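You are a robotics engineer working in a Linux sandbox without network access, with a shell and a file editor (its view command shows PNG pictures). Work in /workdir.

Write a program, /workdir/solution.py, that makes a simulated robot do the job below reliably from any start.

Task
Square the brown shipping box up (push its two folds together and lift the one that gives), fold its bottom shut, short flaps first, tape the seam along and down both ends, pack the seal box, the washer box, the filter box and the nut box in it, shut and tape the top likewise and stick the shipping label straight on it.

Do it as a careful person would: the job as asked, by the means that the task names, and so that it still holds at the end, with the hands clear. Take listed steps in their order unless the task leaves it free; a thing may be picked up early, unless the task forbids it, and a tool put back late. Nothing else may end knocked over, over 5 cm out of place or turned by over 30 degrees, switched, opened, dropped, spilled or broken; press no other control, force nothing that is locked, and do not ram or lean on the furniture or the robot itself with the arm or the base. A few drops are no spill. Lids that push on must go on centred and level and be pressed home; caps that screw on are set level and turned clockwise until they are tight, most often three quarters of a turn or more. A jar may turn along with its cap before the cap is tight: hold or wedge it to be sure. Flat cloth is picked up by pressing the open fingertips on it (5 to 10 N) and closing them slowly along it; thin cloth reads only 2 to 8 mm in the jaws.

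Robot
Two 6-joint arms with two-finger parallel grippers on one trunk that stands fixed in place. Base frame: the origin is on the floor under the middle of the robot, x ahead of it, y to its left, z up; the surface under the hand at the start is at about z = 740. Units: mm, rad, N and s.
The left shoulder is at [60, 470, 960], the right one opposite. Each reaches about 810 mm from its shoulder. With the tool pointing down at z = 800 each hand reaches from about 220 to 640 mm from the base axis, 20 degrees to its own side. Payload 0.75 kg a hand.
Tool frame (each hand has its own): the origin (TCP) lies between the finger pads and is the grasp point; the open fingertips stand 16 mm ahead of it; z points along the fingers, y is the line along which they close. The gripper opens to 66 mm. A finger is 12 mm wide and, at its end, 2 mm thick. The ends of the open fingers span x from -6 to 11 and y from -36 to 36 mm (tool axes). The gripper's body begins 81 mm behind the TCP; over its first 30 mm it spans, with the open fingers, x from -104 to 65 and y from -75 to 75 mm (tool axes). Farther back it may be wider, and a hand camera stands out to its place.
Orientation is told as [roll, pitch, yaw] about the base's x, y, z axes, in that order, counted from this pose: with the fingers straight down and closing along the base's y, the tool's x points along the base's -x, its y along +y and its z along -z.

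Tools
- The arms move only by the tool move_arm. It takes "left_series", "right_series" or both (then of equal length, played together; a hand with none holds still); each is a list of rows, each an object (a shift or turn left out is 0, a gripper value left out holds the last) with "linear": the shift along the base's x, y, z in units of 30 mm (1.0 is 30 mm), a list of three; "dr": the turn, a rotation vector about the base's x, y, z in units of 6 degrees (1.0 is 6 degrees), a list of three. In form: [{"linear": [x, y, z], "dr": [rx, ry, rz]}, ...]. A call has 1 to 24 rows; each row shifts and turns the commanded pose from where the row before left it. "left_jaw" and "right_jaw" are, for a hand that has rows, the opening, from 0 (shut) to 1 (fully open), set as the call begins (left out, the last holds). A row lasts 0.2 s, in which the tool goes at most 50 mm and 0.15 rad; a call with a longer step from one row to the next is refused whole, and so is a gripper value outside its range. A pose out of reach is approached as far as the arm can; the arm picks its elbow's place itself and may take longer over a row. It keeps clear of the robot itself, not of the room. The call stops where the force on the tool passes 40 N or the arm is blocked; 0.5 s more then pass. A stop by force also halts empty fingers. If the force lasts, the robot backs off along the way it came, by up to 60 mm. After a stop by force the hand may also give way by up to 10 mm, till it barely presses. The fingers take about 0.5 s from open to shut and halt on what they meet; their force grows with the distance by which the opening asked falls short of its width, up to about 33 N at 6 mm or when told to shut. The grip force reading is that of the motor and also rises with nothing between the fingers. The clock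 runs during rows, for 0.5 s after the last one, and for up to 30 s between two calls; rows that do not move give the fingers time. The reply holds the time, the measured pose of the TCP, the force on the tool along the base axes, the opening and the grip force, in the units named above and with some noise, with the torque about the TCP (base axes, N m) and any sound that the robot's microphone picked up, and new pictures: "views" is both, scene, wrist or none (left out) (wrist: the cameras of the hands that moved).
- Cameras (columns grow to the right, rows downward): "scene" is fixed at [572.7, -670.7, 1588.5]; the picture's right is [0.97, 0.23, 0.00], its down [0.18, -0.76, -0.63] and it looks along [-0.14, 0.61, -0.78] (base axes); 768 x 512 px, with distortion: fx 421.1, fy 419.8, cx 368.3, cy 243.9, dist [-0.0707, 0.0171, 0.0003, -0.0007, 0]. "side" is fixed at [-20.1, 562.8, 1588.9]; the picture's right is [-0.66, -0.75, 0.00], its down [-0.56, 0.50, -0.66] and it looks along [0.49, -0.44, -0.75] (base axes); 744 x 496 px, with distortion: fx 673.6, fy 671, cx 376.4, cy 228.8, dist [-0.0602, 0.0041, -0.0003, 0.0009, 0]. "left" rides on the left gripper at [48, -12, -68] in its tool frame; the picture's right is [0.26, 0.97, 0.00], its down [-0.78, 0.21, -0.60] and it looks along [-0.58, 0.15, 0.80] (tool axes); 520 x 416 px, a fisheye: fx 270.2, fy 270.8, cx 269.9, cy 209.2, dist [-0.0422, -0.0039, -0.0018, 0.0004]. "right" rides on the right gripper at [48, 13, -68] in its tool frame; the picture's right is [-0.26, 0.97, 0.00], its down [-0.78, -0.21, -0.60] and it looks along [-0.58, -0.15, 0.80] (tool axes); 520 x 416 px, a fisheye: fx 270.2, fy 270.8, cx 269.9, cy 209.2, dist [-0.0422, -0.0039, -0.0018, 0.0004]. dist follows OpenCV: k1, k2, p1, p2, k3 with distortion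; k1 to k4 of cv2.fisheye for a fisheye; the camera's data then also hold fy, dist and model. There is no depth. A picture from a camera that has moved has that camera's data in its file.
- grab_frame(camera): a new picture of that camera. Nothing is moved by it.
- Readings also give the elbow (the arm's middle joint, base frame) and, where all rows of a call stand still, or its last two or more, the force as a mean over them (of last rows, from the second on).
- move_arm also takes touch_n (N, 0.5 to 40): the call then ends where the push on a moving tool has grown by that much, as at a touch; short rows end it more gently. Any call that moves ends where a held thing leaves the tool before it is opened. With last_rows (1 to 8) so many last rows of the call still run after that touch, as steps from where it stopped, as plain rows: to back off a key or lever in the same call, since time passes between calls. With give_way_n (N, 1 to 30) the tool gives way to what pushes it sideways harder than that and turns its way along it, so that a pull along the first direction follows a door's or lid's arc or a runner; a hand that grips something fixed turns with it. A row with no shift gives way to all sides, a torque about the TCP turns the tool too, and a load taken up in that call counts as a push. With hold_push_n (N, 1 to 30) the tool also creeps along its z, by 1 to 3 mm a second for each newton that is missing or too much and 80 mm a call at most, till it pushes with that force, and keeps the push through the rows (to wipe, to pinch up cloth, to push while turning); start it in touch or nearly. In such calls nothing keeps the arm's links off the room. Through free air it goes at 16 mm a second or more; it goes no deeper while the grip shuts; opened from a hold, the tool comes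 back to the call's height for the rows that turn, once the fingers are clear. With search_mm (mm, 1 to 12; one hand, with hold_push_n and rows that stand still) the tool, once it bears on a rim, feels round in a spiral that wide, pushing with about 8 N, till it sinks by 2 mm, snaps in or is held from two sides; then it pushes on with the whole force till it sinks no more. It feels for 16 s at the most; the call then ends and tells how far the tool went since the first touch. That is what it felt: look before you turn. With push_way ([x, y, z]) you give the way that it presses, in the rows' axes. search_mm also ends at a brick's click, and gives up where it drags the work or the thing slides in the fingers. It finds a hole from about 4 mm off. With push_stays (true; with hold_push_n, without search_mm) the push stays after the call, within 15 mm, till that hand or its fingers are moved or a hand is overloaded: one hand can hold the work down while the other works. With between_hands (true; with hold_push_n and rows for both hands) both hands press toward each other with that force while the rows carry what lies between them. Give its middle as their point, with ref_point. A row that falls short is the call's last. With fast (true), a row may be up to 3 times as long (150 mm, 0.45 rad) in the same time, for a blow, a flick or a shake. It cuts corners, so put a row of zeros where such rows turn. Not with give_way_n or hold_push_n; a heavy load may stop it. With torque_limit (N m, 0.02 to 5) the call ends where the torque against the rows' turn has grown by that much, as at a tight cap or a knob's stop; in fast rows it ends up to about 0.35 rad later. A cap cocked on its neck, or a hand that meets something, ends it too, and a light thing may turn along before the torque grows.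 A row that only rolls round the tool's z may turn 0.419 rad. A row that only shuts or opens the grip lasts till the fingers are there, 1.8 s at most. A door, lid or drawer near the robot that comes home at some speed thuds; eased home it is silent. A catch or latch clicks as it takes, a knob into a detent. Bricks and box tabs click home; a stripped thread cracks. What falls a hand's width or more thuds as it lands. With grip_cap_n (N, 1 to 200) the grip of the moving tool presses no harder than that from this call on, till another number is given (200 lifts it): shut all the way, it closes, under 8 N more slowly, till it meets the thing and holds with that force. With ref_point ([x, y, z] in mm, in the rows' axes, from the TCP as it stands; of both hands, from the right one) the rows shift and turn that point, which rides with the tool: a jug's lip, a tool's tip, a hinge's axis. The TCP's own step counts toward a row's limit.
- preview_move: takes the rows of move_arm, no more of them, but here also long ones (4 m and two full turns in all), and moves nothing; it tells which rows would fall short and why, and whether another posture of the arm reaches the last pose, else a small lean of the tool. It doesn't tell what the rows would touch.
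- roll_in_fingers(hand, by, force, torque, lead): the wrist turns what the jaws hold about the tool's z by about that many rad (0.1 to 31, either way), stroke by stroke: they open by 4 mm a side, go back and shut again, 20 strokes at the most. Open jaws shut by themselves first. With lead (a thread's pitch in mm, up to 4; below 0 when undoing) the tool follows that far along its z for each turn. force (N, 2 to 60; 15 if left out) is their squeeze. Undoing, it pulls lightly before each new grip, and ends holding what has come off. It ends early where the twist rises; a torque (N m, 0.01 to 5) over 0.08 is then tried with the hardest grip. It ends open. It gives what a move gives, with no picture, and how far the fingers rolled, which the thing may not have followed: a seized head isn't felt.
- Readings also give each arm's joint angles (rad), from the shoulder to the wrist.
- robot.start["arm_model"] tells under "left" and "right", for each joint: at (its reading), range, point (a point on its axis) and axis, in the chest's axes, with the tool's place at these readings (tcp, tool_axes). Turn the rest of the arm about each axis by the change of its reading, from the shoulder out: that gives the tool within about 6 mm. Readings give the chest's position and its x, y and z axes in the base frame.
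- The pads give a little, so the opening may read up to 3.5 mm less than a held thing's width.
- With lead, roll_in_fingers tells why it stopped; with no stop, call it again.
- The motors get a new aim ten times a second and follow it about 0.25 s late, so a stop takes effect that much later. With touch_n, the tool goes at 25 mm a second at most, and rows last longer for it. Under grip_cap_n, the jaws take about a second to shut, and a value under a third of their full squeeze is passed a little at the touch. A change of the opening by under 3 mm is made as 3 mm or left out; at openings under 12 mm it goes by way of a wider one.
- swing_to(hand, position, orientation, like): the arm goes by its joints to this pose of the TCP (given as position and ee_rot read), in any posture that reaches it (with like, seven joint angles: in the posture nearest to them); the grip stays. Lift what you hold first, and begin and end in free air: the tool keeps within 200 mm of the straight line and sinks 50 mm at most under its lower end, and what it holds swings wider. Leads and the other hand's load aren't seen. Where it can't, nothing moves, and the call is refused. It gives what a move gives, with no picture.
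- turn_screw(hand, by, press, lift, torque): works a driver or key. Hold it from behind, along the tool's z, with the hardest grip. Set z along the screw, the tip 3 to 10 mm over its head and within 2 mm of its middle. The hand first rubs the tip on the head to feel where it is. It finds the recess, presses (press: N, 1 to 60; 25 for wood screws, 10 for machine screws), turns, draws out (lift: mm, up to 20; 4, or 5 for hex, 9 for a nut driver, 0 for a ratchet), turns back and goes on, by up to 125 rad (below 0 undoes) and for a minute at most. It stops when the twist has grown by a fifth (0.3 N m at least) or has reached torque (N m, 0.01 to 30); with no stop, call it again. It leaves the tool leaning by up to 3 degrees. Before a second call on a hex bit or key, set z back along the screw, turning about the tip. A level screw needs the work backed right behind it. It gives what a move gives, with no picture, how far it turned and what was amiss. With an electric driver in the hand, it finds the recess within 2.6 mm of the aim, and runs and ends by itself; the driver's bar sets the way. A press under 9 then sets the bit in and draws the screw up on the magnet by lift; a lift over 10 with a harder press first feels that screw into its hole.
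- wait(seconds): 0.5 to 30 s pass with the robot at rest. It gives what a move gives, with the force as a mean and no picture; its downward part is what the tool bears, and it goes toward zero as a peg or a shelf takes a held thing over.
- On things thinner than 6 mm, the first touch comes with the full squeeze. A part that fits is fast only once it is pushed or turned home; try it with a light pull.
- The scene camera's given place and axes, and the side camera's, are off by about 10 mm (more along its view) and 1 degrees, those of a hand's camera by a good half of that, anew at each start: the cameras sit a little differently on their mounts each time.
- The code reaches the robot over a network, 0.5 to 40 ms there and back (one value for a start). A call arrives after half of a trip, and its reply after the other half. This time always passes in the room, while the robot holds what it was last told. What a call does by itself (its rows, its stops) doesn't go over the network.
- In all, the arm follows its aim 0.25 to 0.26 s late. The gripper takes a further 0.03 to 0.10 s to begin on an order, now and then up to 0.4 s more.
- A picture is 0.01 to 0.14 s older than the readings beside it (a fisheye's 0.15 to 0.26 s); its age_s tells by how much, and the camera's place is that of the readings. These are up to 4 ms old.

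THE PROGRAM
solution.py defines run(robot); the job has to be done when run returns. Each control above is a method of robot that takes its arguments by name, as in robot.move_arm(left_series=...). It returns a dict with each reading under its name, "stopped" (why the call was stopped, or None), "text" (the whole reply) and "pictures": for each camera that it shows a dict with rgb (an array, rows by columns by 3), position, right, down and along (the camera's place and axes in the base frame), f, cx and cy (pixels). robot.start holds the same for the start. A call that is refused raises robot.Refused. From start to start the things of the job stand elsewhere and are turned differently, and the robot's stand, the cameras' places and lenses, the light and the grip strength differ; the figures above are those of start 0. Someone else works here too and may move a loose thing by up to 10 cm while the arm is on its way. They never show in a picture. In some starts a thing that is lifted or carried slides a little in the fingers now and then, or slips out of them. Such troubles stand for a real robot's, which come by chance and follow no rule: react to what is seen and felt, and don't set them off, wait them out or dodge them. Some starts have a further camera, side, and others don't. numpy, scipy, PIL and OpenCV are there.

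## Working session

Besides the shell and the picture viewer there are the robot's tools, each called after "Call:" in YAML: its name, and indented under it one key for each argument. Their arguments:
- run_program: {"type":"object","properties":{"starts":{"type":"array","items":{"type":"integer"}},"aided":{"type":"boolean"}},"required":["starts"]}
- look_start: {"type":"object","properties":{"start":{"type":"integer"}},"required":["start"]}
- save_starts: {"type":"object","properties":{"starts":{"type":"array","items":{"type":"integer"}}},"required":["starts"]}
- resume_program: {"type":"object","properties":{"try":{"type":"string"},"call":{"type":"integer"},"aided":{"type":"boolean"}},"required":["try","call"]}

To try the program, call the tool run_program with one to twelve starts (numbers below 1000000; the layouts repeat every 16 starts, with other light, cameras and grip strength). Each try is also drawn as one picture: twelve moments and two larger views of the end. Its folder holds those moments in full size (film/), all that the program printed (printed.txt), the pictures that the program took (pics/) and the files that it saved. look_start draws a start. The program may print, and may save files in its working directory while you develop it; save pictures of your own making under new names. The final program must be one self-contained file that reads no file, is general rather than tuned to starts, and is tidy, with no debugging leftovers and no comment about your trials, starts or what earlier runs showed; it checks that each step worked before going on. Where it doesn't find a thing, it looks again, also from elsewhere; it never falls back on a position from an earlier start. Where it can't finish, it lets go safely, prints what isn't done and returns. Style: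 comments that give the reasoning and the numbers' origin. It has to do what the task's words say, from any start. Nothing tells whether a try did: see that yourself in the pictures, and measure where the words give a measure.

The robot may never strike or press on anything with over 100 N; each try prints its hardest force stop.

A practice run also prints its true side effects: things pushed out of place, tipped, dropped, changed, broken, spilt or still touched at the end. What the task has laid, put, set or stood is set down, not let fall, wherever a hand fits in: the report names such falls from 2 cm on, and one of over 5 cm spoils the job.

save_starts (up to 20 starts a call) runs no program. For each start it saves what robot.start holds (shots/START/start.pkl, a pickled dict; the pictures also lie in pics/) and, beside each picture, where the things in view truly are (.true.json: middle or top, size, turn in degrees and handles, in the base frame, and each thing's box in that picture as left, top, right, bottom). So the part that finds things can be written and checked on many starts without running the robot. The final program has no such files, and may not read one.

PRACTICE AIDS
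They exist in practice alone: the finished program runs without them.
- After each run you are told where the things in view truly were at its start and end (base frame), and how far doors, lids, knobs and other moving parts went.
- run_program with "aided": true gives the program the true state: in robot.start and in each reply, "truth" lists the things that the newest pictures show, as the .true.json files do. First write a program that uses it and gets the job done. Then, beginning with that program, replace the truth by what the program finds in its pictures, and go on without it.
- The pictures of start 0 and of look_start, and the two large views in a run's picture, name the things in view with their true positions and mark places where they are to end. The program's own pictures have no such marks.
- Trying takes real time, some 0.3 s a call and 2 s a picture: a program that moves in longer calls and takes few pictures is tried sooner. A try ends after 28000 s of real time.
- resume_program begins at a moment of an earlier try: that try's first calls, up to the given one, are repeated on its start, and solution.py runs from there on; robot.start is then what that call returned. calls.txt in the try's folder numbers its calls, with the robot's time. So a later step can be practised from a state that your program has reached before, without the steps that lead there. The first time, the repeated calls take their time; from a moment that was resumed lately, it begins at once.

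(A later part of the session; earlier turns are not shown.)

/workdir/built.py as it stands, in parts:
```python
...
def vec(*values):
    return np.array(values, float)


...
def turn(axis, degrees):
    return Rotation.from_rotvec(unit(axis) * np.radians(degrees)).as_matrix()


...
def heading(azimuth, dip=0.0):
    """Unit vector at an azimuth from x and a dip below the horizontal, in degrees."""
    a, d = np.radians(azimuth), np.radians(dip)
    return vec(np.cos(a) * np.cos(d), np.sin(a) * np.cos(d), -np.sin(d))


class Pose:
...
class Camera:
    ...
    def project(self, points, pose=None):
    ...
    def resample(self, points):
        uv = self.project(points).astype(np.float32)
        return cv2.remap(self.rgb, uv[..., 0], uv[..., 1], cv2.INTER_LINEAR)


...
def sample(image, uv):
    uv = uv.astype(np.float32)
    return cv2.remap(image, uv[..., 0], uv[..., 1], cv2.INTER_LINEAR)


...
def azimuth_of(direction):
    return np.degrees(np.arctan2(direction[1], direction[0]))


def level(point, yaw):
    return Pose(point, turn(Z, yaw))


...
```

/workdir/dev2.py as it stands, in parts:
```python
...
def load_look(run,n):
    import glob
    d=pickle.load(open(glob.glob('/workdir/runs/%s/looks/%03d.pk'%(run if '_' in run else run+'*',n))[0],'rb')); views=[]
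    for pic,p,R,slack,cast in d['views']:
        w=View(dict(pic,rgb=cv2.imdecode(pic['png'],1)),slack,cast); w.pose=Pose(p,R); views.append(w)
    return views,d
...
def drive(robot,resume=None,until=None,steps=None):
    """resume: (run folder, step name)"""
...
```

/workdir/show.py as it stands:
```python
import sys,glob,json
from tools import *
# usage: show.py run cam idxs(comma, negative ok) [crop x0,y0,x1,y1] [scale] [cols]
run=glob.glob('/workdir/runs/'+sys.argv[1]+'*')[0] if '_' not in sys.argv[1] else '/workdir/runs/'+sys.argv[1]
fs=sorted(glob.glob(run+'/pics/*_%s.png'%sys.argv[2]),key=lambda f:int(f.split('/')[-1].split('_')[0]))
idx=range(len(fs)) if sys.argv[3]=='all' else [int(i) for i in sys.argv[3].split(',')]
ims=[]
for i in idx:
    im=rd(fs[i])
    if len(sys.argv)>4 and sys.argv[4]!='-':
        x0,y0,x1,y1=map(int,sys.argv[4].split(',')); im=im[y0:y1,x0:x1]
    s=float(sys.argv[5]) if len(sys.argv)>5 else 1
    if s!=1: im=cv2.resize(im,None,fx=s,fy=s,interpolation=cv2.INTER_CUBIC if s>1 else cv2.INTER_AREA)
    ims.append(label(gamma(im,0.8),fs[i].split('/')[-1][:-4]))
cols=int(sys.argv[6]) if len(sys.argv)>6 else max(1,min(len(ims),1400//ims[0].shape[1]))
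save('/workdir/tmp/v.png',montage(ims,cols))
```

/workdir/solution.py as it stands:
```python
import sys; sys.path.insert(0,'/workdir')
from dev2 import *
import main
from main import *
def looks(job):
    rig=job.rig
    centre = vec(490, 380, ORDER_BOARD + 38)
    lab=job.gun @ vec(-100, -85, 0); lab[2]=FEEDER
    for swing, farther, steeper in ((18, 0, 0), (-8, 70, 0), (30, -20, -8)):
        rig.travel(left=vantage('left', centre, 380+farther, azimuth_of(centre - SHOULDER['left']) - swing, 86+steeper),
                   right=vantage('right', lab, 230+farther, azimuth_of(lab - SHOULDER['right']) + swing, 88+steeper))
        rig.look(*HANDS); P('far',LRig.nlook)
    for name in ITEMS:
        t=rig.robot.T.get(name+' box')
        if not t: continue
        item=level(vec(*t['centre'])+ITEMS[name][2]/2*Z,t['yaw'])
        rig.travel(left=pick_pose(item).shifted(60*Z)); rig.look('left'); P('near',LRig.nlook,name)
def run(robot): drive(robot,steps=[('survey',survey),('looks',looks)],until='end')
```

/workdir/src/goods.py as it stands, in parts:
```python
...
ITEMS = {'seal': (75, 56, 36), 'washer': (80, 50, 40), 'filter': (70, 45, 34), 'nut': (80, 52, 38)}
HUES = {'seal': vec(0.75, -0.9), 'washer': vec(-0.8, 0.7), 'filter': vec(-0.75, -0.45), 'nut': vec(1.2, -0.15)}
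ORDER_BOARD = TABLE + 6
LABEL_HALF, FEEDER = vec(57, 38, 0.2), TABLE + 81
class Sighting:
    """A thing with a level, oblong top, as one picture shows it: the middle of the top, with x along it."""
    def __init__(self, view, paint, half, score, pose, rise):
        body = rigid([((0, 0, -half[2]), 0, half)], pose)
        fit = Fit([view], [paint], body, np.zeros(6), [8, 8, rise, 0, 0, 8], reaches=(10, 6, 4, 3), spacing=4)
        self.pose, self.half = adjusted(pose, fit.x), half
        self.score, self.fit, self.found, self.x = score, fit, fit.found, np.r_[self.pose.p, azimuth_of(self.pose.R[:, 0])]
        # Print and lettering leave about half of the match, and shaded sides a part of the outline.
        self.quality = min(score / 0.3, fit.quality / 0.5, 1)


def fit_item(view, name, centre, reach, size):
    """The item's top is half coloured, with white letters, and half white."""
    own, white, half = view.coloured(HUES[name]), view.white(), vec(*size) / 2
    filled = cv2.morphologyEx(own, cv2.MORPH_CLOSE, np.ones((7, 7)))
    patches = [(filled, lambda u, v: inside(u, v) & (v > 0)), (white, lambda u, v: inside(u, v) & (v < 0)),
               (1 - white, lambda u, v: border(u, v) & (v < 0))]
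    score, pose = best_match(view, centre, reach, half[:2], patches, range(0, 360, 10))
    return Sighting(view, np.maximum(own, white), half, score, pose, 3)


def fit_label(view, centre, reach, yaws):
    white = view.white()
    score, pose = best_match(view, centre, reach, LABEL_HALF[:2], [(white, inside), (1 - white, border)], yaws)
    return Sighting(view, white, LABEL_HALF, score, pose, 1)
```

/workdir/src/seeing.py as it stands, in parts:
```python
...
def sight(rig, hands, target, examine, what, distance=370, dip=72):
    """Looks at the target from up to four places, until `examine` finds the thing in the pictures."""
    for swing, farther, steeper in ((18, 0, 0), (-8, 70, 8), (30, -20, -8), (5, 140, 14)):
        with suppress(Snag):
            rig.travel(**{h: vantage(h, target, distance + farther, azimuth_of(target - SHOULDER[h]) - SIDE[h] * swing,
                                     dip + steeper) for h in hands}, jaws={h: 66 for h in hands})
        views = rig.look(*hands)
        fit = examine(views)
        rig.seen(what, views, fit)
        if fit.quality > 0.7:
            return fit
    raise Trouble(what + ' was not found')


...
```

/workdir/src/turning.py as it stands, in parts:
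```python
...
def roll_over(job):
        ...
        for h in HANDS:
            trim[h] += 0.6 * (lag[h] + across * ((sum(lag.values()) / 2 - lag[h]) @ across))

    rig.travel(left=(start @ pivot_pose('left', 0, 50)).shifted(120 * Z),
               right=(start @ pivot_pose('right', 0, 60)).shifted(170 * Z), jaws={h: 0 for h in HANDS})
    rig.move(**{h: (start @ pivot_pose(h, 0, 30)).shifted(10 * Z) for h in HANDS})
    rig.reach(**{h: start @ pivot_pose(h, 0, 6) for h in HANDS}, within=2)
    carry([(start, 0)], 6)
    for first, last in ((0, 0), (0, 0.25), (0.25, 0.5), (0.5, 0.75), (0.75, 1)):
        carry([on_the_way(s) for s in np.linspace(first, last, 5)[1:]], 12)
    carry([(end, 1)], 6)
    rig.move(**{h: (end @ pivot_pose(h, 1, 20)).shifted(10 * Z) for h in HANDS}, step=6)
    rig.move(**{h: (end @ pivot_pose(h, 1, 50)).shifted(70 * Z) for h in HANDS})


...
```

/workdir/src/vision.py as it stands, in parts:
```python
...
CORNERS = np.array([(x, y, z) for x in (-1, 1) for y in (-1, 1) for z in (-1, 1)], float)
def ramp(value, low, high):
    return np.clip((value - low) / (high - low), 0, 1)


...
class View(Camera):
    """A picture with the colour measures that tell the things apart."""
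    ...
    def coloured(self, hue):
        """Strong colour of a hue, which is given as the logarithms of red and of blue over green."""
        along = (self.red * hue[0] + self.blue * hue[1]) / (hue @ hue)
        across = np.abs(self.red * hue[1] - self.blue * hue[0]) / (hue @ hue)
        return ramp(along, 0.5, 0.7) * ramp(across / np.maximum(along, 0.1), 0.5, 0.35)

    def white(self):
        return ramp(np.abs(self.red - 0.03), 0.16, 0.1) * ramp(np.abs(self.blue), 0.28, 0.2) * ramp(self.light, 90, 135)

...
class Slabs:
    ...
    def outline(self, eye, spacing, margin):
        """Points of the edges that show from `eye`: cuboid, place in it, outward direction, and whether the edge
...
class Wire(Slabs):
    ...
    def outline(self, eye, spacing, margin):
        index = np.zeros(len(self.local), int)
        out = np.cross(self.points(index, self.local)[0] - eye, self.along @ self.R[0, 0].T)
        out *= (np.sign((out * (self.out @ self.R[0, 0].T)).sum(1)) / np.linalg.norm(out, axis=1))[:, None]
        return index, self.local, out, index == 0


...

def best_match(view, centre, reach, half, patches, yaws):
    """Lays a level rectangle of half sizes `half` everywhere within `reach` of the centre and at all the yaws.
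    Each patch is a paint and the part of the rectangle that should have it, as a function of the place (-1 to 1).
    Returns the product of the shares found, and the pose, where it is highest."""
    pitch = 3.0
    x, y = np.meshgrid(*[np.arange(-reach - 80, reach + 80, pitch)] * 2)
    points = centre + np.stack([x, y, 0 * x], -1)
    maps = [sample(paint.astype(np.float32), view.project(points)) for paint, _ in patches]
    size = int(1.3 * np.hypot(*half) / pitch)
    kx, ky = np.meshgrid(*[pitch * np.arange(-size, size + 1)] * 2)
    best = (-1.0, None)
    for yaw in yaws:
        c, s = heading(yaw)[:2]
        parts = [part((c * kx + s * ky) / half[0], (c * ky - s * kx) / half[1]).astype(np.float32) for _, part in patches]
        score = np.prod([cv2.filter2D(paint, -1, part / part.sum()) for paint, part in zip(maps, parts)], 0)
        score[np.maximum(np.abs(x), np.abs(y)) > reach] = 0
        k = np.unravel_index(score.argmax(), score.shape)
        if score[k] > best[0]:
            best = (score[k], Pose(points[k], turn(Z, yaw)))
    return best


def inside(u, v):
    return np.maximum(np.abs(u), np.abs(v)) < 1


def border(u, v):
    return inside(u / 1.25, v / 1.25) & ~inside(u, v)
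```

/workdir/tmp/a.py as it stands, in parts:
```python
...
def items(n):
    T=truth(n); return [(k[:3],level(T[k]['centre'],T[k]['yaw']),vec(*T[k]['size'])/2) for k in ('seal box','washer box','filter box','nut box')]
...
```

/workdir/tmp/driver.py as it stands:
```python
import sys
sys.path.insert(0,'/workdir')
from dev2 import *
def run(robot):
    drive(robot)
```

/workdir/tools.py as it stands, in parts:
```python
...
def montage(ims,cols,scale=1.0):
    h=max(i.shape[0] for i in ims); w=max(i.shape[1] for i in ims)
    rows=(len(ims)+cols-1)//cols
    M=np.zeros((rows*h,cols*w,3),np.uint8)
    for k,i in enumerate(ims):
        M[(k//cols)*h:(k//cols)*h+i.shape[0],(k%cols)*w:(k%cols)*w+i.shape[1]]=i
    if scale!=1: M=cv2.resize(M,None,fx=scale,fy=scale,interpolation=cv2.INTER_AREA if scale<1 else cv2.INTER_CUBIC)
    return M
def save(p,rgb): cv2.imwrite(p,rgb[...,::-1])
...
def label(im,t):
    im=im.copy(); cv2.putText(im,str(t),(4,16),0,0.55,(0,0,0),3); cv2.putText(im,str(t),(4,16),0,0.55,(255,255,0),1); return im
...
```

```bash
cd /workdir && cp tmp/driver.py solution.py && cat > tmp/ds.py <<'E'
import sys,glob,re; sys.path.insert(0,'/workdir')
from dev2 import *
import goods
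from goods import *
def item_looks():
    out=[]
    for f in sorted(glob.glob('/workdir/runs/08[4-9]_*/log.txt')+glob.glob('/workdir/runs/071_*/log.txt')):
        run=f.split('/')[-2]
        for l in open(f):
            m=re.match(r'(far|near) (\d+) ?(\w*)',l)
            if m: out.append((run,int(m.group(2)),m.group(1),[m.group(3)] if m.group(3) else list(ITEMS)))
            m=re.search(r'see#(\d+) the (seal|washer|filter|nut) box',l)
            if m: out.append((run,int(m.group(1)),'job',[m.group(2)]))
    return out
E
cat > tmp/w2.py <<'E'
import sys; sys.path.insert(0,'/workdir/tmp')
from ds import *
from tools import *
rows={n:[] for n in ITEMS}; ims=[]
for run,n,kind,names in item_looks():
    if kind!='far' or n%1: continue
    v,d=load_look(run,n); v=v[0]
    if not all(k+' box' in d['truth'] for k in ITEMS): continue
    if any(r[0]==run for r in rows['nut']): continue
    tiles=[]
    for name in names:
        t=d['truth'][name+' box']; L,W,H=ITEMS[name]
        top=level(vec(*t['centre'])+H/2*Z,t['yaw'])
        a,b=np.meshgrid(np.arange(-55,55,1.0),np.arange(-55,55,1.0))
        tiles.append(v.resample(top@np.stack([a,b,0*a],-1)))
        rows[name].append((run,))
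    ims.append(label(np.hstack(tiles),run[-3:]))
save('/workdir/tmp/v.png',montage(ims,3))
E
./py tmp/w2.py
```

```text
(no output)
```

View /workdir/tmp/v.png

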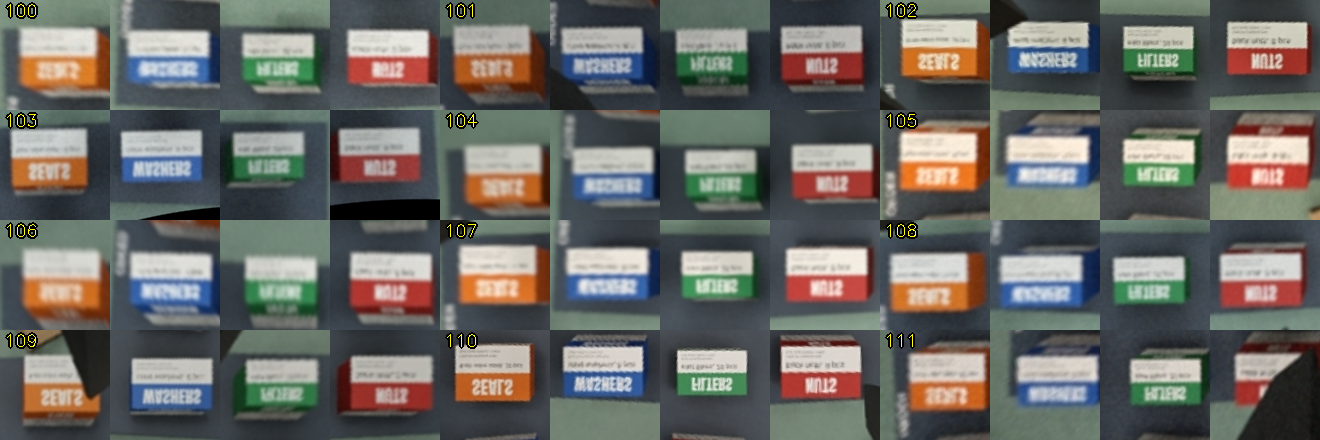

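```bash
cd /workdir && cat > tmp/w3.py <<'E'
import sys; sys.path.insert(0,'/workdir/tmp')
from ds import *
np.set_printoptions(precision=2,suppress=True)
R={n:[] for n in ITEMS}
for run,n,kind,names in item_looks():
    v,d=load_look(run,n); v=v[0]
    for name in names:
        t=d['truth'].get(name+' box')
        if not t or t['centre'][2]>770 or t['centre'][1]<150: continue
        L,W,H=ITEMS[name]
        best=None
        for dx in range(-12,13,3):
          for dy in range(-12,13,3):
            top=level(vec(*t['centre'])+H/2*Z,t['yaw'])@Pose([dx,dy,0])
            a,b=np.meshgrid(np.linspace(-.9,.9,19),np.linspace(-1.25,1,46))
            im=sample(v.image,v.project(top@np.stack([a*L/2,b*W/2,0*a],-1)))
            Wm=im[(b<-0.08)&(b>-.95)].mean(0); C=im[(b>0.08)&(b<0.95)].mean(0); B=im[b<-1.08].mean(0)
            s=Wm.min()
            if best is None or s>best[0]: best=(s,Wm,C,B)
        s,Wm,C,B=best
        R[name].append(np.r_[np.log((C+6)/(Wm+6)),Wm.max(),np.log(Wm[0]/Wm[1])-d['views'][0][4][0],np.log(Wm[2]/Wm[1])-d['views'][0][4][1],B.min()/Wm.min()])
for n,r in R.items():
    r=np.array(r); print(n,len(r)); 
    for p in (5,50,95): print('  ',np.percentile(r,p,axis=0))
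E
./py tmp/w3.py
```

```text
seal 60
   [ -0.04  -0.49  -0.94 166.43   0.02  -0.1    0.26]
   [  0.01  -0.36  -0.75 203.39   0.03  -0.08   0.39]
   [  0.06  -0.29  -0.65 226.74   0.06  -0.06   0.61]
washer 70
   [ -0.65  -0.44  -0.16 174.65   0.01  -0.1    0.24]
   [ -0.49  -0.32  -0.09 202.13   0.02  -0.07   0.35]
   [ -0.43  -0.27  -0.02 237.91   0.06  -0.04   0.49]
filter 52
   [ -0.77  -0.35  -0.62 165.48   0.    -0.1    0.25]
   [ -0.6   -0.25  -0.46 195.19   0.02  -0.08   0.36]
   [ -0.54  -0.2   -0.41 225.07   0.03  -0.05   0.63]
nut 52
   [ -0.27  -0.92  -0.97 161.12   0.02  -0.09   0.23]
   [ -0.13  -0.75  -0.79 196.26   0.03  -0.08   0.3 ]
   [ -0.09  -0.68  -0.7  229.26   0.05  -0.05   0.36]
```

```bash
cd /workdir && python3 - <<'E'
import re
p='src/vision.py'; s=open(p).read()
a=s.index('def best_match'); b=s.index('def inside')
s=s[:a]+'''def best_match(view, centre, reach, half, layers, parts, rate, yaws):
    """Lays a level rectangle of half sizes `half` everywhere within `reach` of the centre and at all the yaws.
    The parts are regions in or around it, as functions of the place (-1 to 1), and `rate` scores the means of the
    picture's layers over them. Returns the highest score and its pose."""
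    pitch = 3.0
    x, y = np.meshgrid(*[np.arange(-reach - 80, reach + 80, pitch)] * 2)
    points = centre + np.stack([x, y, 0 * x], -1)
    plan = sample(layers.astype(np.float32), view.project(points))
    size = int(1.3 * np.hypot(*half) / pitch)
    kx, ky = np.meshgrid(*[pitch * np.arange(-size, size + 1)] * 2)
    best = (-1.0, None)
    for yaw in yaws:
        c, s = heading(yaw)[:2]
        masks = [part((c * kx + s * ky) / half[0], (c * ky - s * kx) / half[1]).astype(np.float32) for part in parts]
        score = rate(*[cv2.filter2D(plan, -1, mask / mask.sum()) for mask in masks])
        score[np.maximum(np.abs(x), np.abs(y)) > reach] = 0
        k = np.unravel_index(score.argmax(), score.shape)
        if score[k] > best[0]:
            best = (score[k], Pose(points[k], turn(Z, yaw)))
    return best


'''+s[b:]
s=s.replace("ramp(np.abs(self.red - 0.03), 0.16, 0.1) * ramp(np.abs(self.blue), 0.28, 0.2)","ramp(np.abs(self.red - 0.03), 0.15, 0.09) * ramp(np.abs(self.blue + 0.07), 0.22, 0.15)")
s=s.replace("return ramp(along, 0.5, 0.7) *","return ramp(along, 0.4, 0.55) *")
open(p,'w').write(s)
p='src/goods.py'; s=open(p).read()
a=s.index('def fit_item')
s=s[:a]+'''def fit_item(view, name, centre, reach, size):
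    """The item's top is half white and half coloured. Whatever the light, the two halves keep their ratio."""
    def rate(coloured, plain, around):
        error = np.log((coloured[..., :3] + 6) / (plain[..., :3] + 6)) - TINTS[name]
        alike = np.exp(-error.var(-1) / 0.1 ** 2 - error.mean(-1) ** 2 / 0.35 ** 2)
        return alike * ramp(coloured[..., 4], 0, 0.1) * plain[..., 3] * (1 - around[..., 3])

    own, white, half = view.coloured(HUES[name]), view.white(), vec(*size) / 2
    parts = lambda u, v: inside(u, v) & (v > 0), lambda u, v: inside(u, v) & (v < 0), lambda u, v: border(u, v) & (v < 0)
    score, pose = best_match(view, centre, reach, half[:2], np.dstack([view.image, white, own]), parts, rate, range(0, 360, 10))
    return Sighting(view, np.maximum(own, white), half, score, pose, 3)


def fit_label(view, centre, reach, yaws):
    white = view.white()
    score, pose = best_match(view, centre, reach, LABEL_HALF[:2], white, (inside, border), lambda on, off: on * (1 - off), yaws)
    return Sighting(view, white, LABEL_HALF, score, pose, 1)
'''
s=s.replace("ORDER_BOARD =","""# Logarithms of red, green and blue of the top's coloured half, white letters included, over those of its white half.
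TINTS = {'seal': vec(0, -0.37, -0.77), 'washer': vec(-0.51, -0.33, -0.09), 'filter': vec(-0.62, -0.26, -0.48),
         'nut': vec(-0.15, -0.77, -0.8)}
ORDER_BOARD =""")
open(p,'w').write(s)
E
cat > tmp/w4.py <<'E'
import sys; sys.path.insert(0,'/workdir/tmp')
from ds import *
import time
from multiprocessing import Pool
cv2.setNumThreads(1)
def one(a):
    run,n,kind,names=a; out=[]
    v,d=load_look(run,n); v=v[0]
    near=kind=='near' or v.pose.p[2]<960
    for name in names:
        t=d['truth'].get(name+' box')
        if not t or t['centre'][2]>770 or t['centre'][1]<150: continue
        top=level(vec(*t['centre'])+ITEMS[name][2]/2*Z,t['yaw'])
        c=top.p+[5,5,0] if near else vec(490,380,top.p[2])
        s=fit_item(v,name,c,110 if near else 300,ITEMS[name]); e=s.pose.p-top.p
        f=0
        if not near:
            uv=v.project(top.p+CORNERS*[45,45,0]).astype(np.int32); rgb=v.rgb.copy(); cv2.fillConvexPoly(rgb,cv2.convexHull(uv),(60,70,85))
            w=View(dict(v.pic,rgb=rgb),(1.5,.3),d['views'][0][4]); w.pose=v.pose; f=fit_item(w,name,c,300,ITEMS[name]).score
        out.append((run,n,name,near,s.score,s.fit.quality,f,*e,(azimuth_of(s.pose.R[:,0])-t['yaw']+90)%180-90))
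    return out
if __name__=='__main__':
    t0=time.time()
    R=[r for o in Pool(2).map(one,item_looks()) for r in o]; print(time.time()-t0)
    pickle.dump(R,open('/workdir/tmp/w4.pk','wb'))
    np.set_printoptions(precision=2,suppress=True)
    for near in (False,True):
      for name in ITEMS:
        A=np.array([r[4:] for r in R if r[2]==name and r[3]==near]); print(name,near,len(A),'score',np.percentile(A[:,0],[0,10,50]),'fitq',np.percentile(A[:,1],[0,10,50]),'false',np.percentile(A[:,2],[50,90,100]),'err',np.percentile(np.hypot(A[:,3],A[:,4]),[50,90,100]),'yaw',np.percentile(abs(A[:,6]),[50,90,100]))
    for r in R:
        if r[4]<0.3 or np.hypot(r[7],r[8])>18 or abs(r[-1])>6: print(r[:4],np.array(r[4:]))
E
./py tmp/w4.py
```

```text
453.21037793159485
seal False 42 score [0.09 0.41 0.71] fitq [0.35 0.68 0.83] false [0.02 0.07 0.14] err [ 8.92 12.13 51.87] yaw [0.55 1.72 5.28]
washer False 56 score [0.53 0.62 0.79] fitq [0.62 0.67 0.83] false [0.16 0.21 0.28] err [ 7.33 11.32 14.95] yaw [0.74 2.23 3.66]
filter False 38 score [0.43 0.63 0.77] fitq [0.58 0.67 0.79] false [0.   0.03 0.09] err [ 8.01 12.85 13.58] yaw [0.37 1.79 2.99]
nut False 38 score [0.06 0.51 0.74] fitq [0.11 0.67 0.83] false [0.   0.01 0.02] err [ 7.81 12.57 55.98] yaw [ 0.69  1.47 40.87]
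seal True 18 score [0.78 0.79 0.82] fitq [0.74 0.74 0.87] false [0. 0. 0.] err [ 7.55 10.12 12.56] yaw [0.35 0.91 1.33]
washer True 14 score [0.72 0.73 0.78] fitq [0.72 0.75 0.85] false [0. 0. 0.] err [ 6.81 11.38 13.35] yaw [0.44 0.84 0.85]
filter True 14 score [0.76 0.78 0.85] fitq [0.74 0.81 0.91] false [0. 0. 0.] err [ 7.24 10.74 11.88] yaw [0.46 0.8  1.07]
nut True 14 score [0.61 0.72 0.82] fitq [0.61 0.71 0.88] false [0. 0. 0.] err [ 7.27 11.48 12.02] yaw [0.4  0.89 0.95]
('085_start102', 9, 'seal', np.False_) [  0.37   0.35   0.05 -36.39   3.51  -0.52   3.55]
('085_start103', 10, 'nut', np.False_) [  0.06   0.11   0.    -3.44 -55.88  -0.17 -40.87]
('085_start109', 8, 'seal', np.False_) [ 0.29  0.5   0.    6.71 -1.71  0.2  -0.41]
('085_start109', 10, 'seal', np.False_) [ 0.09  0.52  0.   -1.63 51.84 -0.26 -5.28]
('085_start111', 8, 'nut', np.False_) [ 0.19  0.62  0.01 -8.1  -6.84  0.48 -0.29]
('085_start111', 10, 'nut', np.False_) [  0.17   0.68   0.02 -10.91   5.29  -0.21   0.13]
```

```bash
cd /workdir && cat > tmp/w5.py <<'E'
import sys; sys.path.insert(0,'/workdir/tmp')
from ds import *
np.set_printoptions(precision=2,suppress=True)
for run,n,kind,names in item_looks():
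    if kind!='far' or n==10: continue
    v,d=load_look(run,n); v=v[1]; t=d['truth'].get('shipping label')
    if not t: continue
    c=vec(*t['centre'])+[10,10,0]
    s=fit_label(v,c,160,range(-40,41,8)); print(run[-3:],n,np.r_[s.score,s.fit.quality,s.pose.p-t['centre'],s.x[3]-t['yaw']-90],end=' | ' if n==8 else '\n')
E
./py tmp/w5.py; grep -h "see#.*label" runs/084_start22/log.txt
```

```text
100 8 [ 0.57  0.9  -2.07 -1.64  0.43  0.13] | 100 9 [   0.47    0.34 -120.91   48.78    0.     -1.01]
101 8 [ 0.74  0.87 -4.23 -3.2   0.77 -0.57] | 101 9 [ 0.77  0.88 -4.79 -2.12  0.7  -0.64]
102 8 [0.8  0.88 5.89 4.16 0.75 0.23] | 102 9 [0.78 0.88 6.47 5.04 0.49 0.11]
103 8 [ 0.81  0.9  -5.4  -7.62  0.31 -0.99] | 103 9 [ 0.8   0.88 -5.74 -6.96  0.4  -0.88]
104 8 [ 0.78  0.89 -9.94  1.47  0.88 -0.2 ] | 104 9 [  0.78   0.91 -10.5    2.28   0.76   0.03]
105 8 [ 0.73  0.89 -3.54  2.3   0.97  0.22] | 105 9 [ 0.71  0.9  -3.97  2.61  0.72 -0.08]
106 8 [ 0.78  0.9  -0.06  3.76  0.6   1.02] | 106 9 [ 0.79  0.94 -0.77  4.15  0.56  1.06]
107 8 [ 0.77  0.93 -2.39  0.36  1.04  0.3 ] | 107 9 [ 0.78  0.92 -3.19  1.51  0.83  0.4 ]
108 8 [ 0.79  0.91 -5.15 -6.95  0.77 -0.86] | 108 9 [ 0.76  0.89 -5.53 -6.46  0.63 -1.  ]
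109 8 [ 0.77  0.8   3.74 -4.03  0.39 -0.29] | 109 9 [ 0.79  0.89  3.67 -3.41  0.34  0.04]
110 8 [ 0.8   0.88 -1.52  3.75  0.77  0.65] | 110 9 [ 0.78  0.89 -2.75  4.53  0.73  0.54]
111 8 [ 0.76  0.9  -3.88  2.53  0.66  0.47] | 111 9 [ 0.78  0.92 -4.12  3.53  0.75  0.5 ]
  see#73 the label q1.00 n93 [481 -364 822 0] | [475 -368 821] y-90.0 t0
  see#74 the label q1.00 n56 [480 -365 822 1] | [475 -368 821] y-90.0 t0
  see#75 the label held q0.86 n76 [4 1 0 -10 -1 2 39] | [390 -33 916] y-118.0 t38
  see#77 the label q1.00 n94 [391 -18 845 -27] | [387 -25 846] y-118.0 t2
  see#79 the label q1.00 n94 [393 -15 845 -27] | [389 -22 845] y-118.0 t0
```

```bash
cd /workdir && sed -n '/=== turn_over/,/=== pack/p' runs/084_start19/log.txt | cut -c1-170; echo; sed -n '/=== square_box/,$p' runs/084_start18/log.txt | head -30 | cut -c1-170
```

```text
=== turn_over t440 n304
s 0.00 [0.4 -2.5 -1.5] [-4.4 0.5 -1.8] roll 0 ctr [0 -71 3] F [4 14 -3] [-0 -20 4]
s 0.00 [-1.8 -2.0 -1.3] [-0.1 0.7 0.5] roll -0 ctr [-4 -71 1] F [-1 11 -4] [2 -5 -8]
s 0.25 [-3.1 -3.3 -0.1] [-0.2 1.5 2.2] roll 44 ctr [-13 -72 -7] F [12 13 -3] [3 -6 -7]
s 0.50 [0.4 -1.6 -1.6] [3.2 2.7 2.6] roll 89 ctr [-19 -74 -17] F [8 14 -3] [0 -19 1]
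s 0.75 [5.4 2.0 -1.1] [-6.3 2.1 0.6] roll 133 ctr [-5 -75 -24] F [-4 10 2] [1 -20 4]
s 1.00 [9.0 38.4 -7.2] [-1.2 -6.2 -10.5] roll 180 ctr [123 -84 -73] F [-8 -2 2] [-1 -7 4]
  see#29 the box q0.88 n159 [92 25 -1 0 -0 -1 88 1 1 1 2] | [448 -114 792] y146.0 t90 c87 fb=90
   top [487.0 -54.8 844.9] -34.3
=== open_wide t480 n325
splayed l e[-3 -5 11] F[2 -4 6] r e[2 -1 -0] F[3 3 6] [445 -122 792] y148.0 t90 c87 bb=90 fb=90 bt=-93 ft=-94
  see#30 the box q0.87 n213 [2 -5 -1 0 -0 0 87 1 -0 -50 -50] | [448 -120 792] y147.0 t90 c87 fb=90 bt=-52 ft=-52
   top [486.0 -60.3 844.0] -34.1
=== pack t505 n343

=== square_box t30 n28
  see#8 the lying box q0.93 n189 [432 -61 740 -3 2] | [431 -61 742] y-94.0 t0 c2 
flat [432.2 -61.1 740.0 -3.4 2.0] [472.0 -23.6 740.0 -3.0 2.0]
  see#9 the lying box q0.94 n212 [476 -21 740 -2 2] | [474 -22 742] y-92.0 t0 c2 
flat [475.6 -21.3 740.0 -2.0 2.3] [475.6 -21.3 740.0 -2.0 2.3]
  see#10 the lying box left q0.83 n44 [474 -23 741 -2 2] | [474 -22 742] y-92.0 t0 c2 
  rest [-120.5 -23.1 3.3]
  see#11 the lying box right q0.90 n113 [483 -22 740 -4 2] | [482 -23 742] y-94.0 t0 c2 
  in [-77.4 -256.7 2.6]
lifted 100 left 0.1 l e[3 -6 10] F[2 2 5] r e[0 11 9] F[-9 -3 9] [488 -3 743] y-86.0 t1 c96 
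  see#12 the lying box q0.81 n173 [347 -126 740 59 32] | [346 -125 742] y-31.0 t0 c32 
   SHORT ('open_up', 171) ['left hand out of reach, approached as fa:row 9 (row 9: the arm is stretched; short by 11.0 mm and 0.0']
   SHORT ('clamp_flap', 96) ['left hand out of reach, approached as fa:row 1 (row 1: the arm is stretched; short by 27.0 mm and 0.0']
   SHORT ('clamp_flap', 96) ['left hand out of reach, approached as fa:row 1 (row 1: the arm is stretched; short by 50.0 mm and 0.1']
   SHORT ('clamp_flap', 96) ['left hand out of reach, approached as fa:row 1 (row 1: the arm is stretched; short by 49.0 mm and 0.1']
   SHORT ('clamp_flap', 96) ['left hand out of reach, approached as fa:row 1 (row 1: the arm is stretched; short by 51.0 mm and 0.1']
  see#13 the lying box left q0.81 n35 [348 -125 740 59 32] | [346 -125 742] y-31.0 t0 c32 
   SHORT ('clamp_flap', 98) ['left hand out of reach, approached as fa:row 1 (row 1: the arm is stretched; short by 47.0 mm and 0.1']
   SHORT ('clamp_flap', 98) ['left hand out of reach, approached as fa:row 1 (row 1: the arm is stretched; short by 52.0 mm and 0.1']
   SHORT ('clamp_flap', 98) ['left hand out of reach, approached as fa:row 1 (row 1: the arm is stretched; short by 51.0 mm and 0.1']
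   SHORT ('clamp_flap', 98) ['left hand out of reach, approached as fa:row 1 (row 1: the arm is stretched; short by 51.0 mm and 0.1']
   SHORT ('press_down', 86) ['left hand out of reach, approached as fa:row 1 (row 1: the arm is stretched; short by 47.0 mm and 0.1']
   SHORT ('clamp_flap', 100) ['left hand out of reach, approached as fa:row 1 (row 1: joint 2 at its end (1 is at the shoulder); sho']
   SHORT ('clamp_flap', 102) ['left hand out of reach, approached as fa:row 1 (row 1: joint 2 at its end (1 is at the shoulder); sho']
   SHORT ('clamp_flap', 102) ['left hand out of reach, approached as fa:row 1 (row 1: joint 2 at its end (1 is at the shoulder); sho']
   SHORT ('clamp_flap', 102) ['left hand out of reach, approached as fa:row 1 (row 1: joint 2 at its end (1 is at the shoulder); sho']
   SHORT ('clamp_flap', 102) ['left hand out of reach, approached as fa:row 1 (row 1: joint 2 at its end (1 is at the shoulder); sho']
   SHORT ('clamp_flap', 102) ['left hand out of reach, approached as fa:row 1 (row 1: joint 2 at its end (1 is at the shoulder); sho']
   SHORT ('clamp_flap', 102) ['left hand out of reach, approached as fa:row 1 (row 1: joint 2 at its end (1 is at the shoulder); sho']
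   SHORT ('clamp_flap', 102) ['left hand out of reach, approached as fa:row 1 (row 1: joint 2 at its end (1 is at the shoulder); sho']
```

```bash
cd /workdir && python3 - <<'E'
p='src/goods.py'; s=open(p).read()
s=s.replace("""        # Print and lettering leave about half of the match, and shaded sides a part of the outline.
        self.quality = min(score / 0.3, fit.quality / 0.5, 1)""","""        # Print, blur and shaded sides leave about two thirds of the match and of the outline.
        self.quality = min(score / 0.6, fit.quality / 0.7, 1)""")
open(p,'w').write(s)
p='src/seeing.py'; s=open(p).read()
s=s.replace("dip + steeper) for h","min(dip + steeper, 88)) for h")
open(p,'w').write(s)
p='src/vision.py'; s=open(p).read()
s=s.replace("    pitch = 3.0\n","    pitch = 3.0 if reach < 200 else 4.5\n")
open(p,'w').write(s)
E
./ck 084; cat > solution.py <<'E'
import sys,os; sys.path.insert(0,'/workdir')
os.environ['FILM']='1'
from dev2 import *
import inspect,turning,main
src=inspect.getsource(turning.roll_over).replace("(0.75, 1)):","(0.75,0.8125),(0.8125,0.875),(0.875,0.9375),(0.9375,1)):").replace("last, 5)","last, 5 if last-first>0.1 else 2)")
exec(src,turning.__dict__)
def run(robot): drive(robot,resume=('084_start19','turn_over'),until='open_wide')
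E
```

```text
084_start17 survey@1 square_box@28 stand_up@102 fold1@120 tape1@205 turn_over@282 open_wide@304 pack@320
084_start18 survey@1 square_box@28
084_start19 survey@1 square_box@28 stand_up@143 fold1@159 tape1@227 turn_over@304 open_wide@325 pack@343
084_start20 survey@1 square_box@28 stand_up@105 fold1@124 tape1@210 turn_over@291 open_wide@312 pack@327
084_start22 survey@1 square_box@28 stand_up@157 fold1@176 tape1@267 turn_over@431 open_wide@453 pack@468 fold2@609 tape2@705 stick_label@790 end@874
084_start25 survey@1 square_box@28 stand_up@108 fold1@126 tape1@194 turn_over@355 open_wide@377 pack@391
```

Call:
resume_program:
  try: "084_start19"
  call: 304
  aided: true

```text
start 19: the program ran to its end; ended at 486 s after 36 calls; force stops 0; side effects: none; picture: runs/086_start19/film.png
truly, at the start (base frame, mm): brown shipping box middle [445.0, 50.0, 742.0], turned -110.0 degrees; seal box middle [622.0, 430.0, 764.0], turned 164.0 degrees; brown shipping box inside top [403.0, 65.0, 818.0], turned -110.0 degrees; washer box middle [592.0, 334.0, 766.0], turned 159.0 degrees; filter box middle [499.0, 470.0, 763.0], turned 161.0 degrees; nut box middle [468.0, 375.0, 765.0], turned 165.0 degrees; shipping label middle [482.0, -448.0, 821.0], turned -96.0 degrees; brown shipping box back bottom flap middle [311.0, -61.0, 751.0], turned to 0.0 degrees (shut 90.0, open 0.0); brown shipping box back wall middle [395.0, -91.0, 751.0], turned to 178.0 degrees (shut 90.0, open 0.0); brown shipping box back top flap middle [478.0, -121.0, 751.0], turned to 0.0 degrees (shut 90.0, open 0.0); brown shipping box front bottom flap middle [361.0, 80.0, 742.0], turned to 0.0 degrees (shut 90.0, open 0.0); brown shipping box left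 bottom flap middle [377.0, 112.0, 748.0], turned to 0.0 degrees (shut 90.0, open 0.0); brown shipping box left wall middle [457.0, 83.0, 748.0], turned to 2.0 degrees (shut 90.0, open 0.0); brown shipping box front top flap middle [529.0, 21.0, 742.0], turned to 0.0 degrees (shut 90.0, open 0.0); brown shipping box left top flap middle [537.0, 55.0, 748.0], turned to 0.0 degrees (shut 90.0, open 0.0); red tape gun middle [456.0, -310.0, 775.0], turned -6.0 degrees
truly, at the end (base frame, mm): brown shipping box middle [355.0, -46.0, 792.0], turned 149.0 degrees; seal box middle [622.0, 430.0, 764.0], turned 164.0 degrees; brown shipping box inside top [394.0, 20.0, 748.0], turned 149.0 degrees; washer box middle [592.0, 334.0, 766.0], turned 159.0 degrees; filter box middle [499.0, 470.0, 763.0], turned 161.0 degrees; nut box middle [468.0, 375.0, 765.0], turned 165.0 degrees; shipping label middle [482.0, -448.0, 821.0], turned -96.0 degrees; brown shipping box front top flap middle [355.0, -45.0, 881.0], turned to 0.5 degrees (shut 90.0, open 0.0); brown shipping box right top flap middle [296.0, 79.0, 877.0], turned to 0.1 degrees (shut 90.0, open 0.0); brown shipping box back top flap middle [425.0, 84.0, 881.0], turned to 9.1 degrees (shut 90.0, open 0.0); brown shipping box left top flap middle [488.0, -36.0, 877.0], turned to -0.1 degrees (shut 90.0, open 0.0); brown shipping box right wall middle [296.0, 79.0, 792.0], turned to 87.4 degrees (shut 90.0, open 0.0); brown shipping box back wall middle [428.0, 89.0, 792.0], turned to 92.6 degrees (shut 90.0, open 0.0); brown shipping box left wall middle [488.0, -36.0, 792.0], turned to 87.4 degrees (shut 90.0, open 0.0); brown shipping box front bottom flap middle [374.0, -13.0, 742.0], turned to 90.2 degrees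 (shut 90.0, open 0.0); brown shipping box right bottom flap middle [329.0, 61.0, 746.0], turned to 89.9 degrees (shut 90.0, open 0.0)
truly, parts that move: brown shipping box back bottom flap turns from 90 (shut) to 0 (open) degrees: 0 at the start, -2.7 to 90.3 on the way, 90.2 at the end; brown shipping box back wall turns from 90 (shut) to 0 (open) degrees: 178 at the start, 45 to 178 on the way, 92.6 at the end; brown shipping box back top flap turns from 90 (shut) to 0 (open) degrees: 0 at the start, -0.4 to 24.5 on the way, 9.1 at the end; brown shipping box front bottom flap turns from 90 (shut) to 0 (open) degrees: 0 at the start, -2.7 to 90.3 on the way, 90.2 at the end; brown shipping box left bottom flap turns from 90 (shut) to 0 (open) degrees: 0 at the start, -0.5 to 148.2 on the way, 89.9 at the end; brown shipping box left wall turns from 90 (shut) to 0 (open) degrees: 2 at the start, 2 to 135 on the way, 87.4 at the end; brown shipping box front top flap turns from 90 (shut) to 0 (open) degrees: 0 at the start, -1.6 to 3.3 on the way, 0.5 at the end; brown shipping box left top flap turns from 90 (shut) to 0 (open) degrees: 0 at the start, -0.1 to 0 on the way, -0.1 at the end
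```

```bash
cd /workdir && cut -c1-150 runs/086_start19/log.txt; ./py show.py 086 scene 4,5,6,7,8,9 200,100,560,400 1.2 3
```

```text
=== turn_over t441 n1
s 0.00 [-0.7 -2.9 0.3] [-4.9 -0.3 -1.7] roll -0 ctr [-0 -70 5] F [6 14 -4] [-1 -20 -1]
s 0.00 [-0.9 -3.0 0.5] [0.6 -0.1 -0.9] roll -0 ctr [-6 -70 4] F [-1 12 -5] [2 -5 -8]
s 0.25 [-4.7 -2.7 -1.7] [1.1 1.8 2.4] roll 44 ctr [-17 -72 -6] F [12 13 -3] [2 -7 -7]
s 0.50 [-0.8 -1.8 -2.6] [0.8 2.1 3.0] roll 87 ctr [-20 -73 -18] F [11 14 -3] [-1 -21 1]
s 0.75 [5.2 1.9 -1.6] [-4.7 2.4 0.8] roll 132 ctr [-7 -76 -27] F [-3 12 3] [1 -20 3]
s 0.81 [-1.2 1.5 -4.8] [2.0 -0.9 -2.9] roll 172 ctr [6 -83 -62] F [-8 9 1] [0 -14 3]
s 0.88 [-0.6 6.9 -3.7] [-0.1 -2.5 -1.5] roll -180 ctr [15 -82 -60] F [-4 7 3] [-1 -16 4]
s 0.94 [-1.5 6.1 -2.4] [-0.7 -1.6 -1.5] roll -180 ctr [12 -78 -61] F [-6 8 4] [-1 -19 5]
s 1.00 [-1.5 1.3 -3.7] [-3.1 -1.7 2.1] roll -180 ctr [14 -73 -63] F [-8 9 5] [0 -20 5]
s 1.00 [-0.1 -5.0 2.4] [3.5 -2.7 -0.2] roll -180 ctr [10 -69 -24] F [-5 10 4] [0 -18 6]
  see#1 the box q0.82 n196 [9 -4 -1 0 -0 -1 87 1 -0 3 9] | [355 -46 792] y149.0 t90 c87 fb=90 rb=90 bt=9
   top [390.7 16.7 844.5] -32.5
=== open_wide t486 n36
```

View /workdir/tmp/v.png

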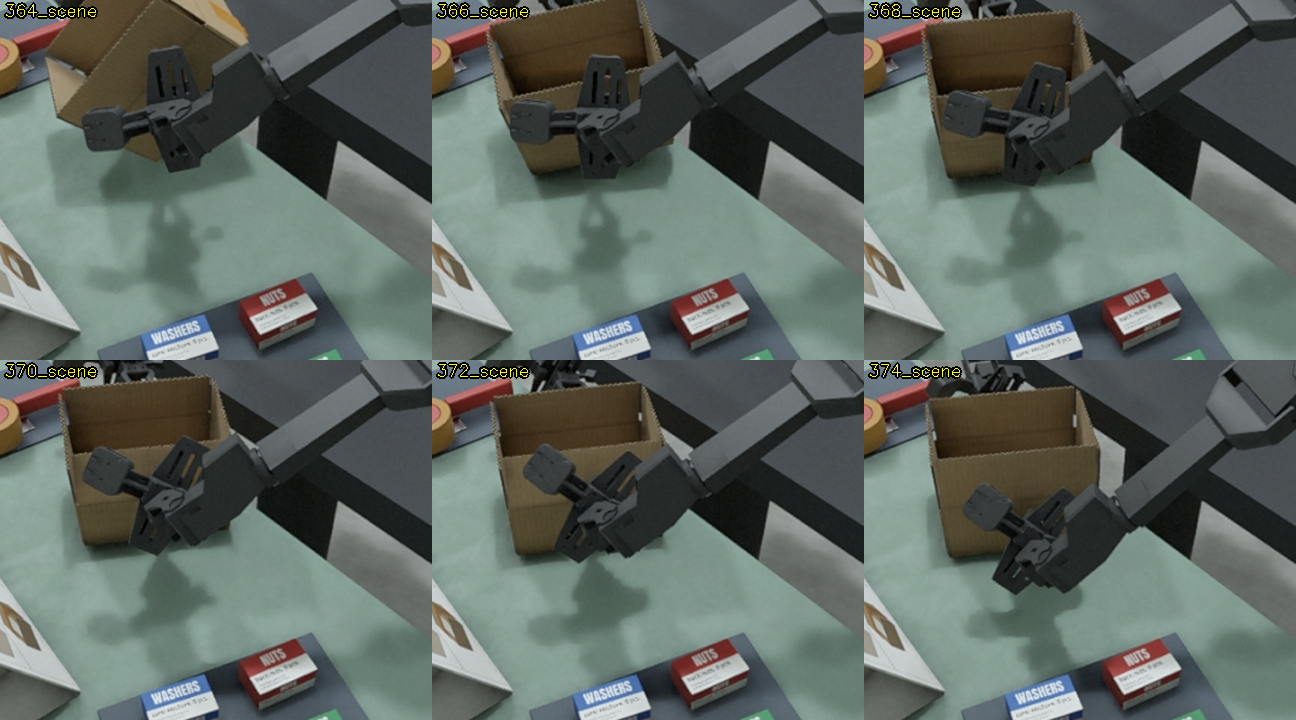

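```bash
cd /workdir && for s in 17 20 22 25; do echo $s; grep "^s [01]" runs/084_start$s/log.txt | cut -c1-120; grep -A1 -m1 "see#.*t90" <(sed -n '/=== turn_over/,$p' runs/084_start$s/log.txt) | tail -1; done; grep -i -h "slid\|slip" runs/08*/printed.txt runs/08*/calls.txt | head
```

```text
17
s 0.00 [-3.4 -4.8 0.6] [-4.8 -0.7 -2.4] roll 0 ctr [-7 -77 3] F [1 14 -3] [-1 -20 3]
s 0.00 [-1.7 -2.4 -1.5] [1.0 1.7 4.4] roll 0 ctr [-12 -80 -4] F [10 12 -4] [2 -5 -9]
s 0.25 [-0.4 -3.1 -0.3] [-1.7 2.5 2.4] roll 45 ctr [-17 -80 -9] F [9 13 -4] [3 -8 -7]
s 0.50 [-1.0 -1.6 -0.9] [2.9 3.0 0.1] roll 89 ctr [-22 -81 -17] F [10 14 -4] [-0 -21 1]
s 0.75 [4.1 1.0 -4.1] [-4.3 2.2 1.5] roll 133 ctr [-8 -82 -27] F [-5 12 3] [1 -19 3]
s 1.00 [-2.1 -2.2 -3.5] [1.1 1.7 -0.5] roll 177 ctr [-3 -81 -25] F [-9 11 3] [-2 -20 4]
s 1.00 [0.2 -2.3 -0.5] [0.8 1.5 -2.2] roll 180 ctr [-2 -80 -24] F [-8 10 4] [-1 -19 6]
   top [382.9 19.1 845.5] -31.4
20
s 0.00 [-4.5 -5.3 0.7] [-2.3 -2.2 -0.9] roll -0 ctr [-5 -72 3] F [0 12 -2] [-2 -18 -0]
s 0.00 [-3.2 -2.9 3.9] [0.1 0.1 3.3] roll -0 ctr [-7 -74 -1] F [10 11 -5] [2 -5 -8]
s 0.25 [-2.5 -0.8 -0.9] [-3.1 4.3 4.3] roll 44 ctr [-14 -79 -10] F [12 12 -4] [-0 -14 -5]
s 0.50 [0.8 -2.7 -0.5] [0.3 1.0 1.5] roll 89 ctr [-19 -76 -20] F [11 13 -3] [-0 -20 2]
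s 0.75 [1.9 1.8 -4.7] [-3.3 2.2 1.8] roll 132 ctr [-8 -79 -30] F [-8 11 2] [-1 -20 2]
s 1.00 [0.8 0.1 -2.0] [0.0 2.2 -1.1] roll 175 ctr [30 -77 -64] F [-9 10 2] [-2 -20 5]
s 1.00 [-1.3 -8.5 -2.0] [-0.8 -5.9 -16.5] roll 180 ctr [26 -70 -24] F [-8 11 4] [-0 -16 10]
   top [401.7 8.7 844.9] -30.7
22
s 0.00 [1.9 -2.6 2.7] [-4.3 -0.3 -2.9] roll 0 ctr [-5 -83 1] F [9 14 -2] [-1 -18 -2]
s 0.00 [-2.9 -0.5 -4.1] [1.5 1.8 6.5] roll 1 ctr [-11 -84 -8] F [8 12 -3] [2 -5 -8]
s 0.25 [0.4 -2.8 4.6] [-1.6 1.3 1.5] roll 45 ctr [-14 -84 -11] F [9 12 -5] [3 -6 -7]
s 0.50 [0.1 -0.5 0.7] [1.3 2.6 1.5] roll 90 ctr [-15 -86 -21] F [10 13 -5] [0 -14 -4]
s 0.75 [-1.4 2.1 -5.8] [-0.3 2.4 -1.3] roll 134 ctr [-5 -87 -25] F [-8 10 2] [-2 -18 4]
s 1.00 [0.4 -0.3 -0.5] [3.2 1.5 -1.8] roll 178 ctr [1 -85 -23] F [-5 10 1] [-2 -17 4]
s 1.00 [1.7 -1.5 0.3] [-1.5 -0.3 -1.1] roll 180 ctr [7 -83 -23] F [-7 11 4] [-2 -18 6]
   top [384.3 19.1 844.5] -31.3
25
s 0.00 [-2.3 -1.4 2.4] [-5.8 -0.7 -3.6] roll 0 ctr [3 -75 2] F [-4 12 -3] [-1 -19 -3]
s 0.00 [-0.1 -0.6 4.1] [-1.0 0.1 3.1] roll -0 ctr [-1 -75 -5] F [3 11 -5] [3 -6 -9]
s 0.25 [-3.9 -1.5 -1.6] [1.3 1.0 1.9] roll 45 ctr [-10 -76 -11] F [9 12 -4] [3 -4 -7]
s 0.50 [-1.8 -1.3 -0.2] [1.4 0.3 0.1] roll 88 ctr [-8 -77 -17] F [12 13 -4] [0 -20 2]
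s 0.75 [3.4 2.7 -3.2] [-2.9 0.6 -0.4] roll 132 ctr [2 -78 -23] F [-8 11 2] [1 -19 3]
s 1.00 [-1.9 0.6 -3.7] [1.3 -0.4 -2.0] roll 180 ctr [9 -78 -65] F [-7 8 3] [-1 -16 5]
s 1.00 [-3.0 -7.0 -3.6] [-1.0 -6.4 -14.2] roll 180 ctr [9 -69 -24] F [-3 11 3] [-1 -14 9]
   top [382.3 21.1 844.7] -31.6
```

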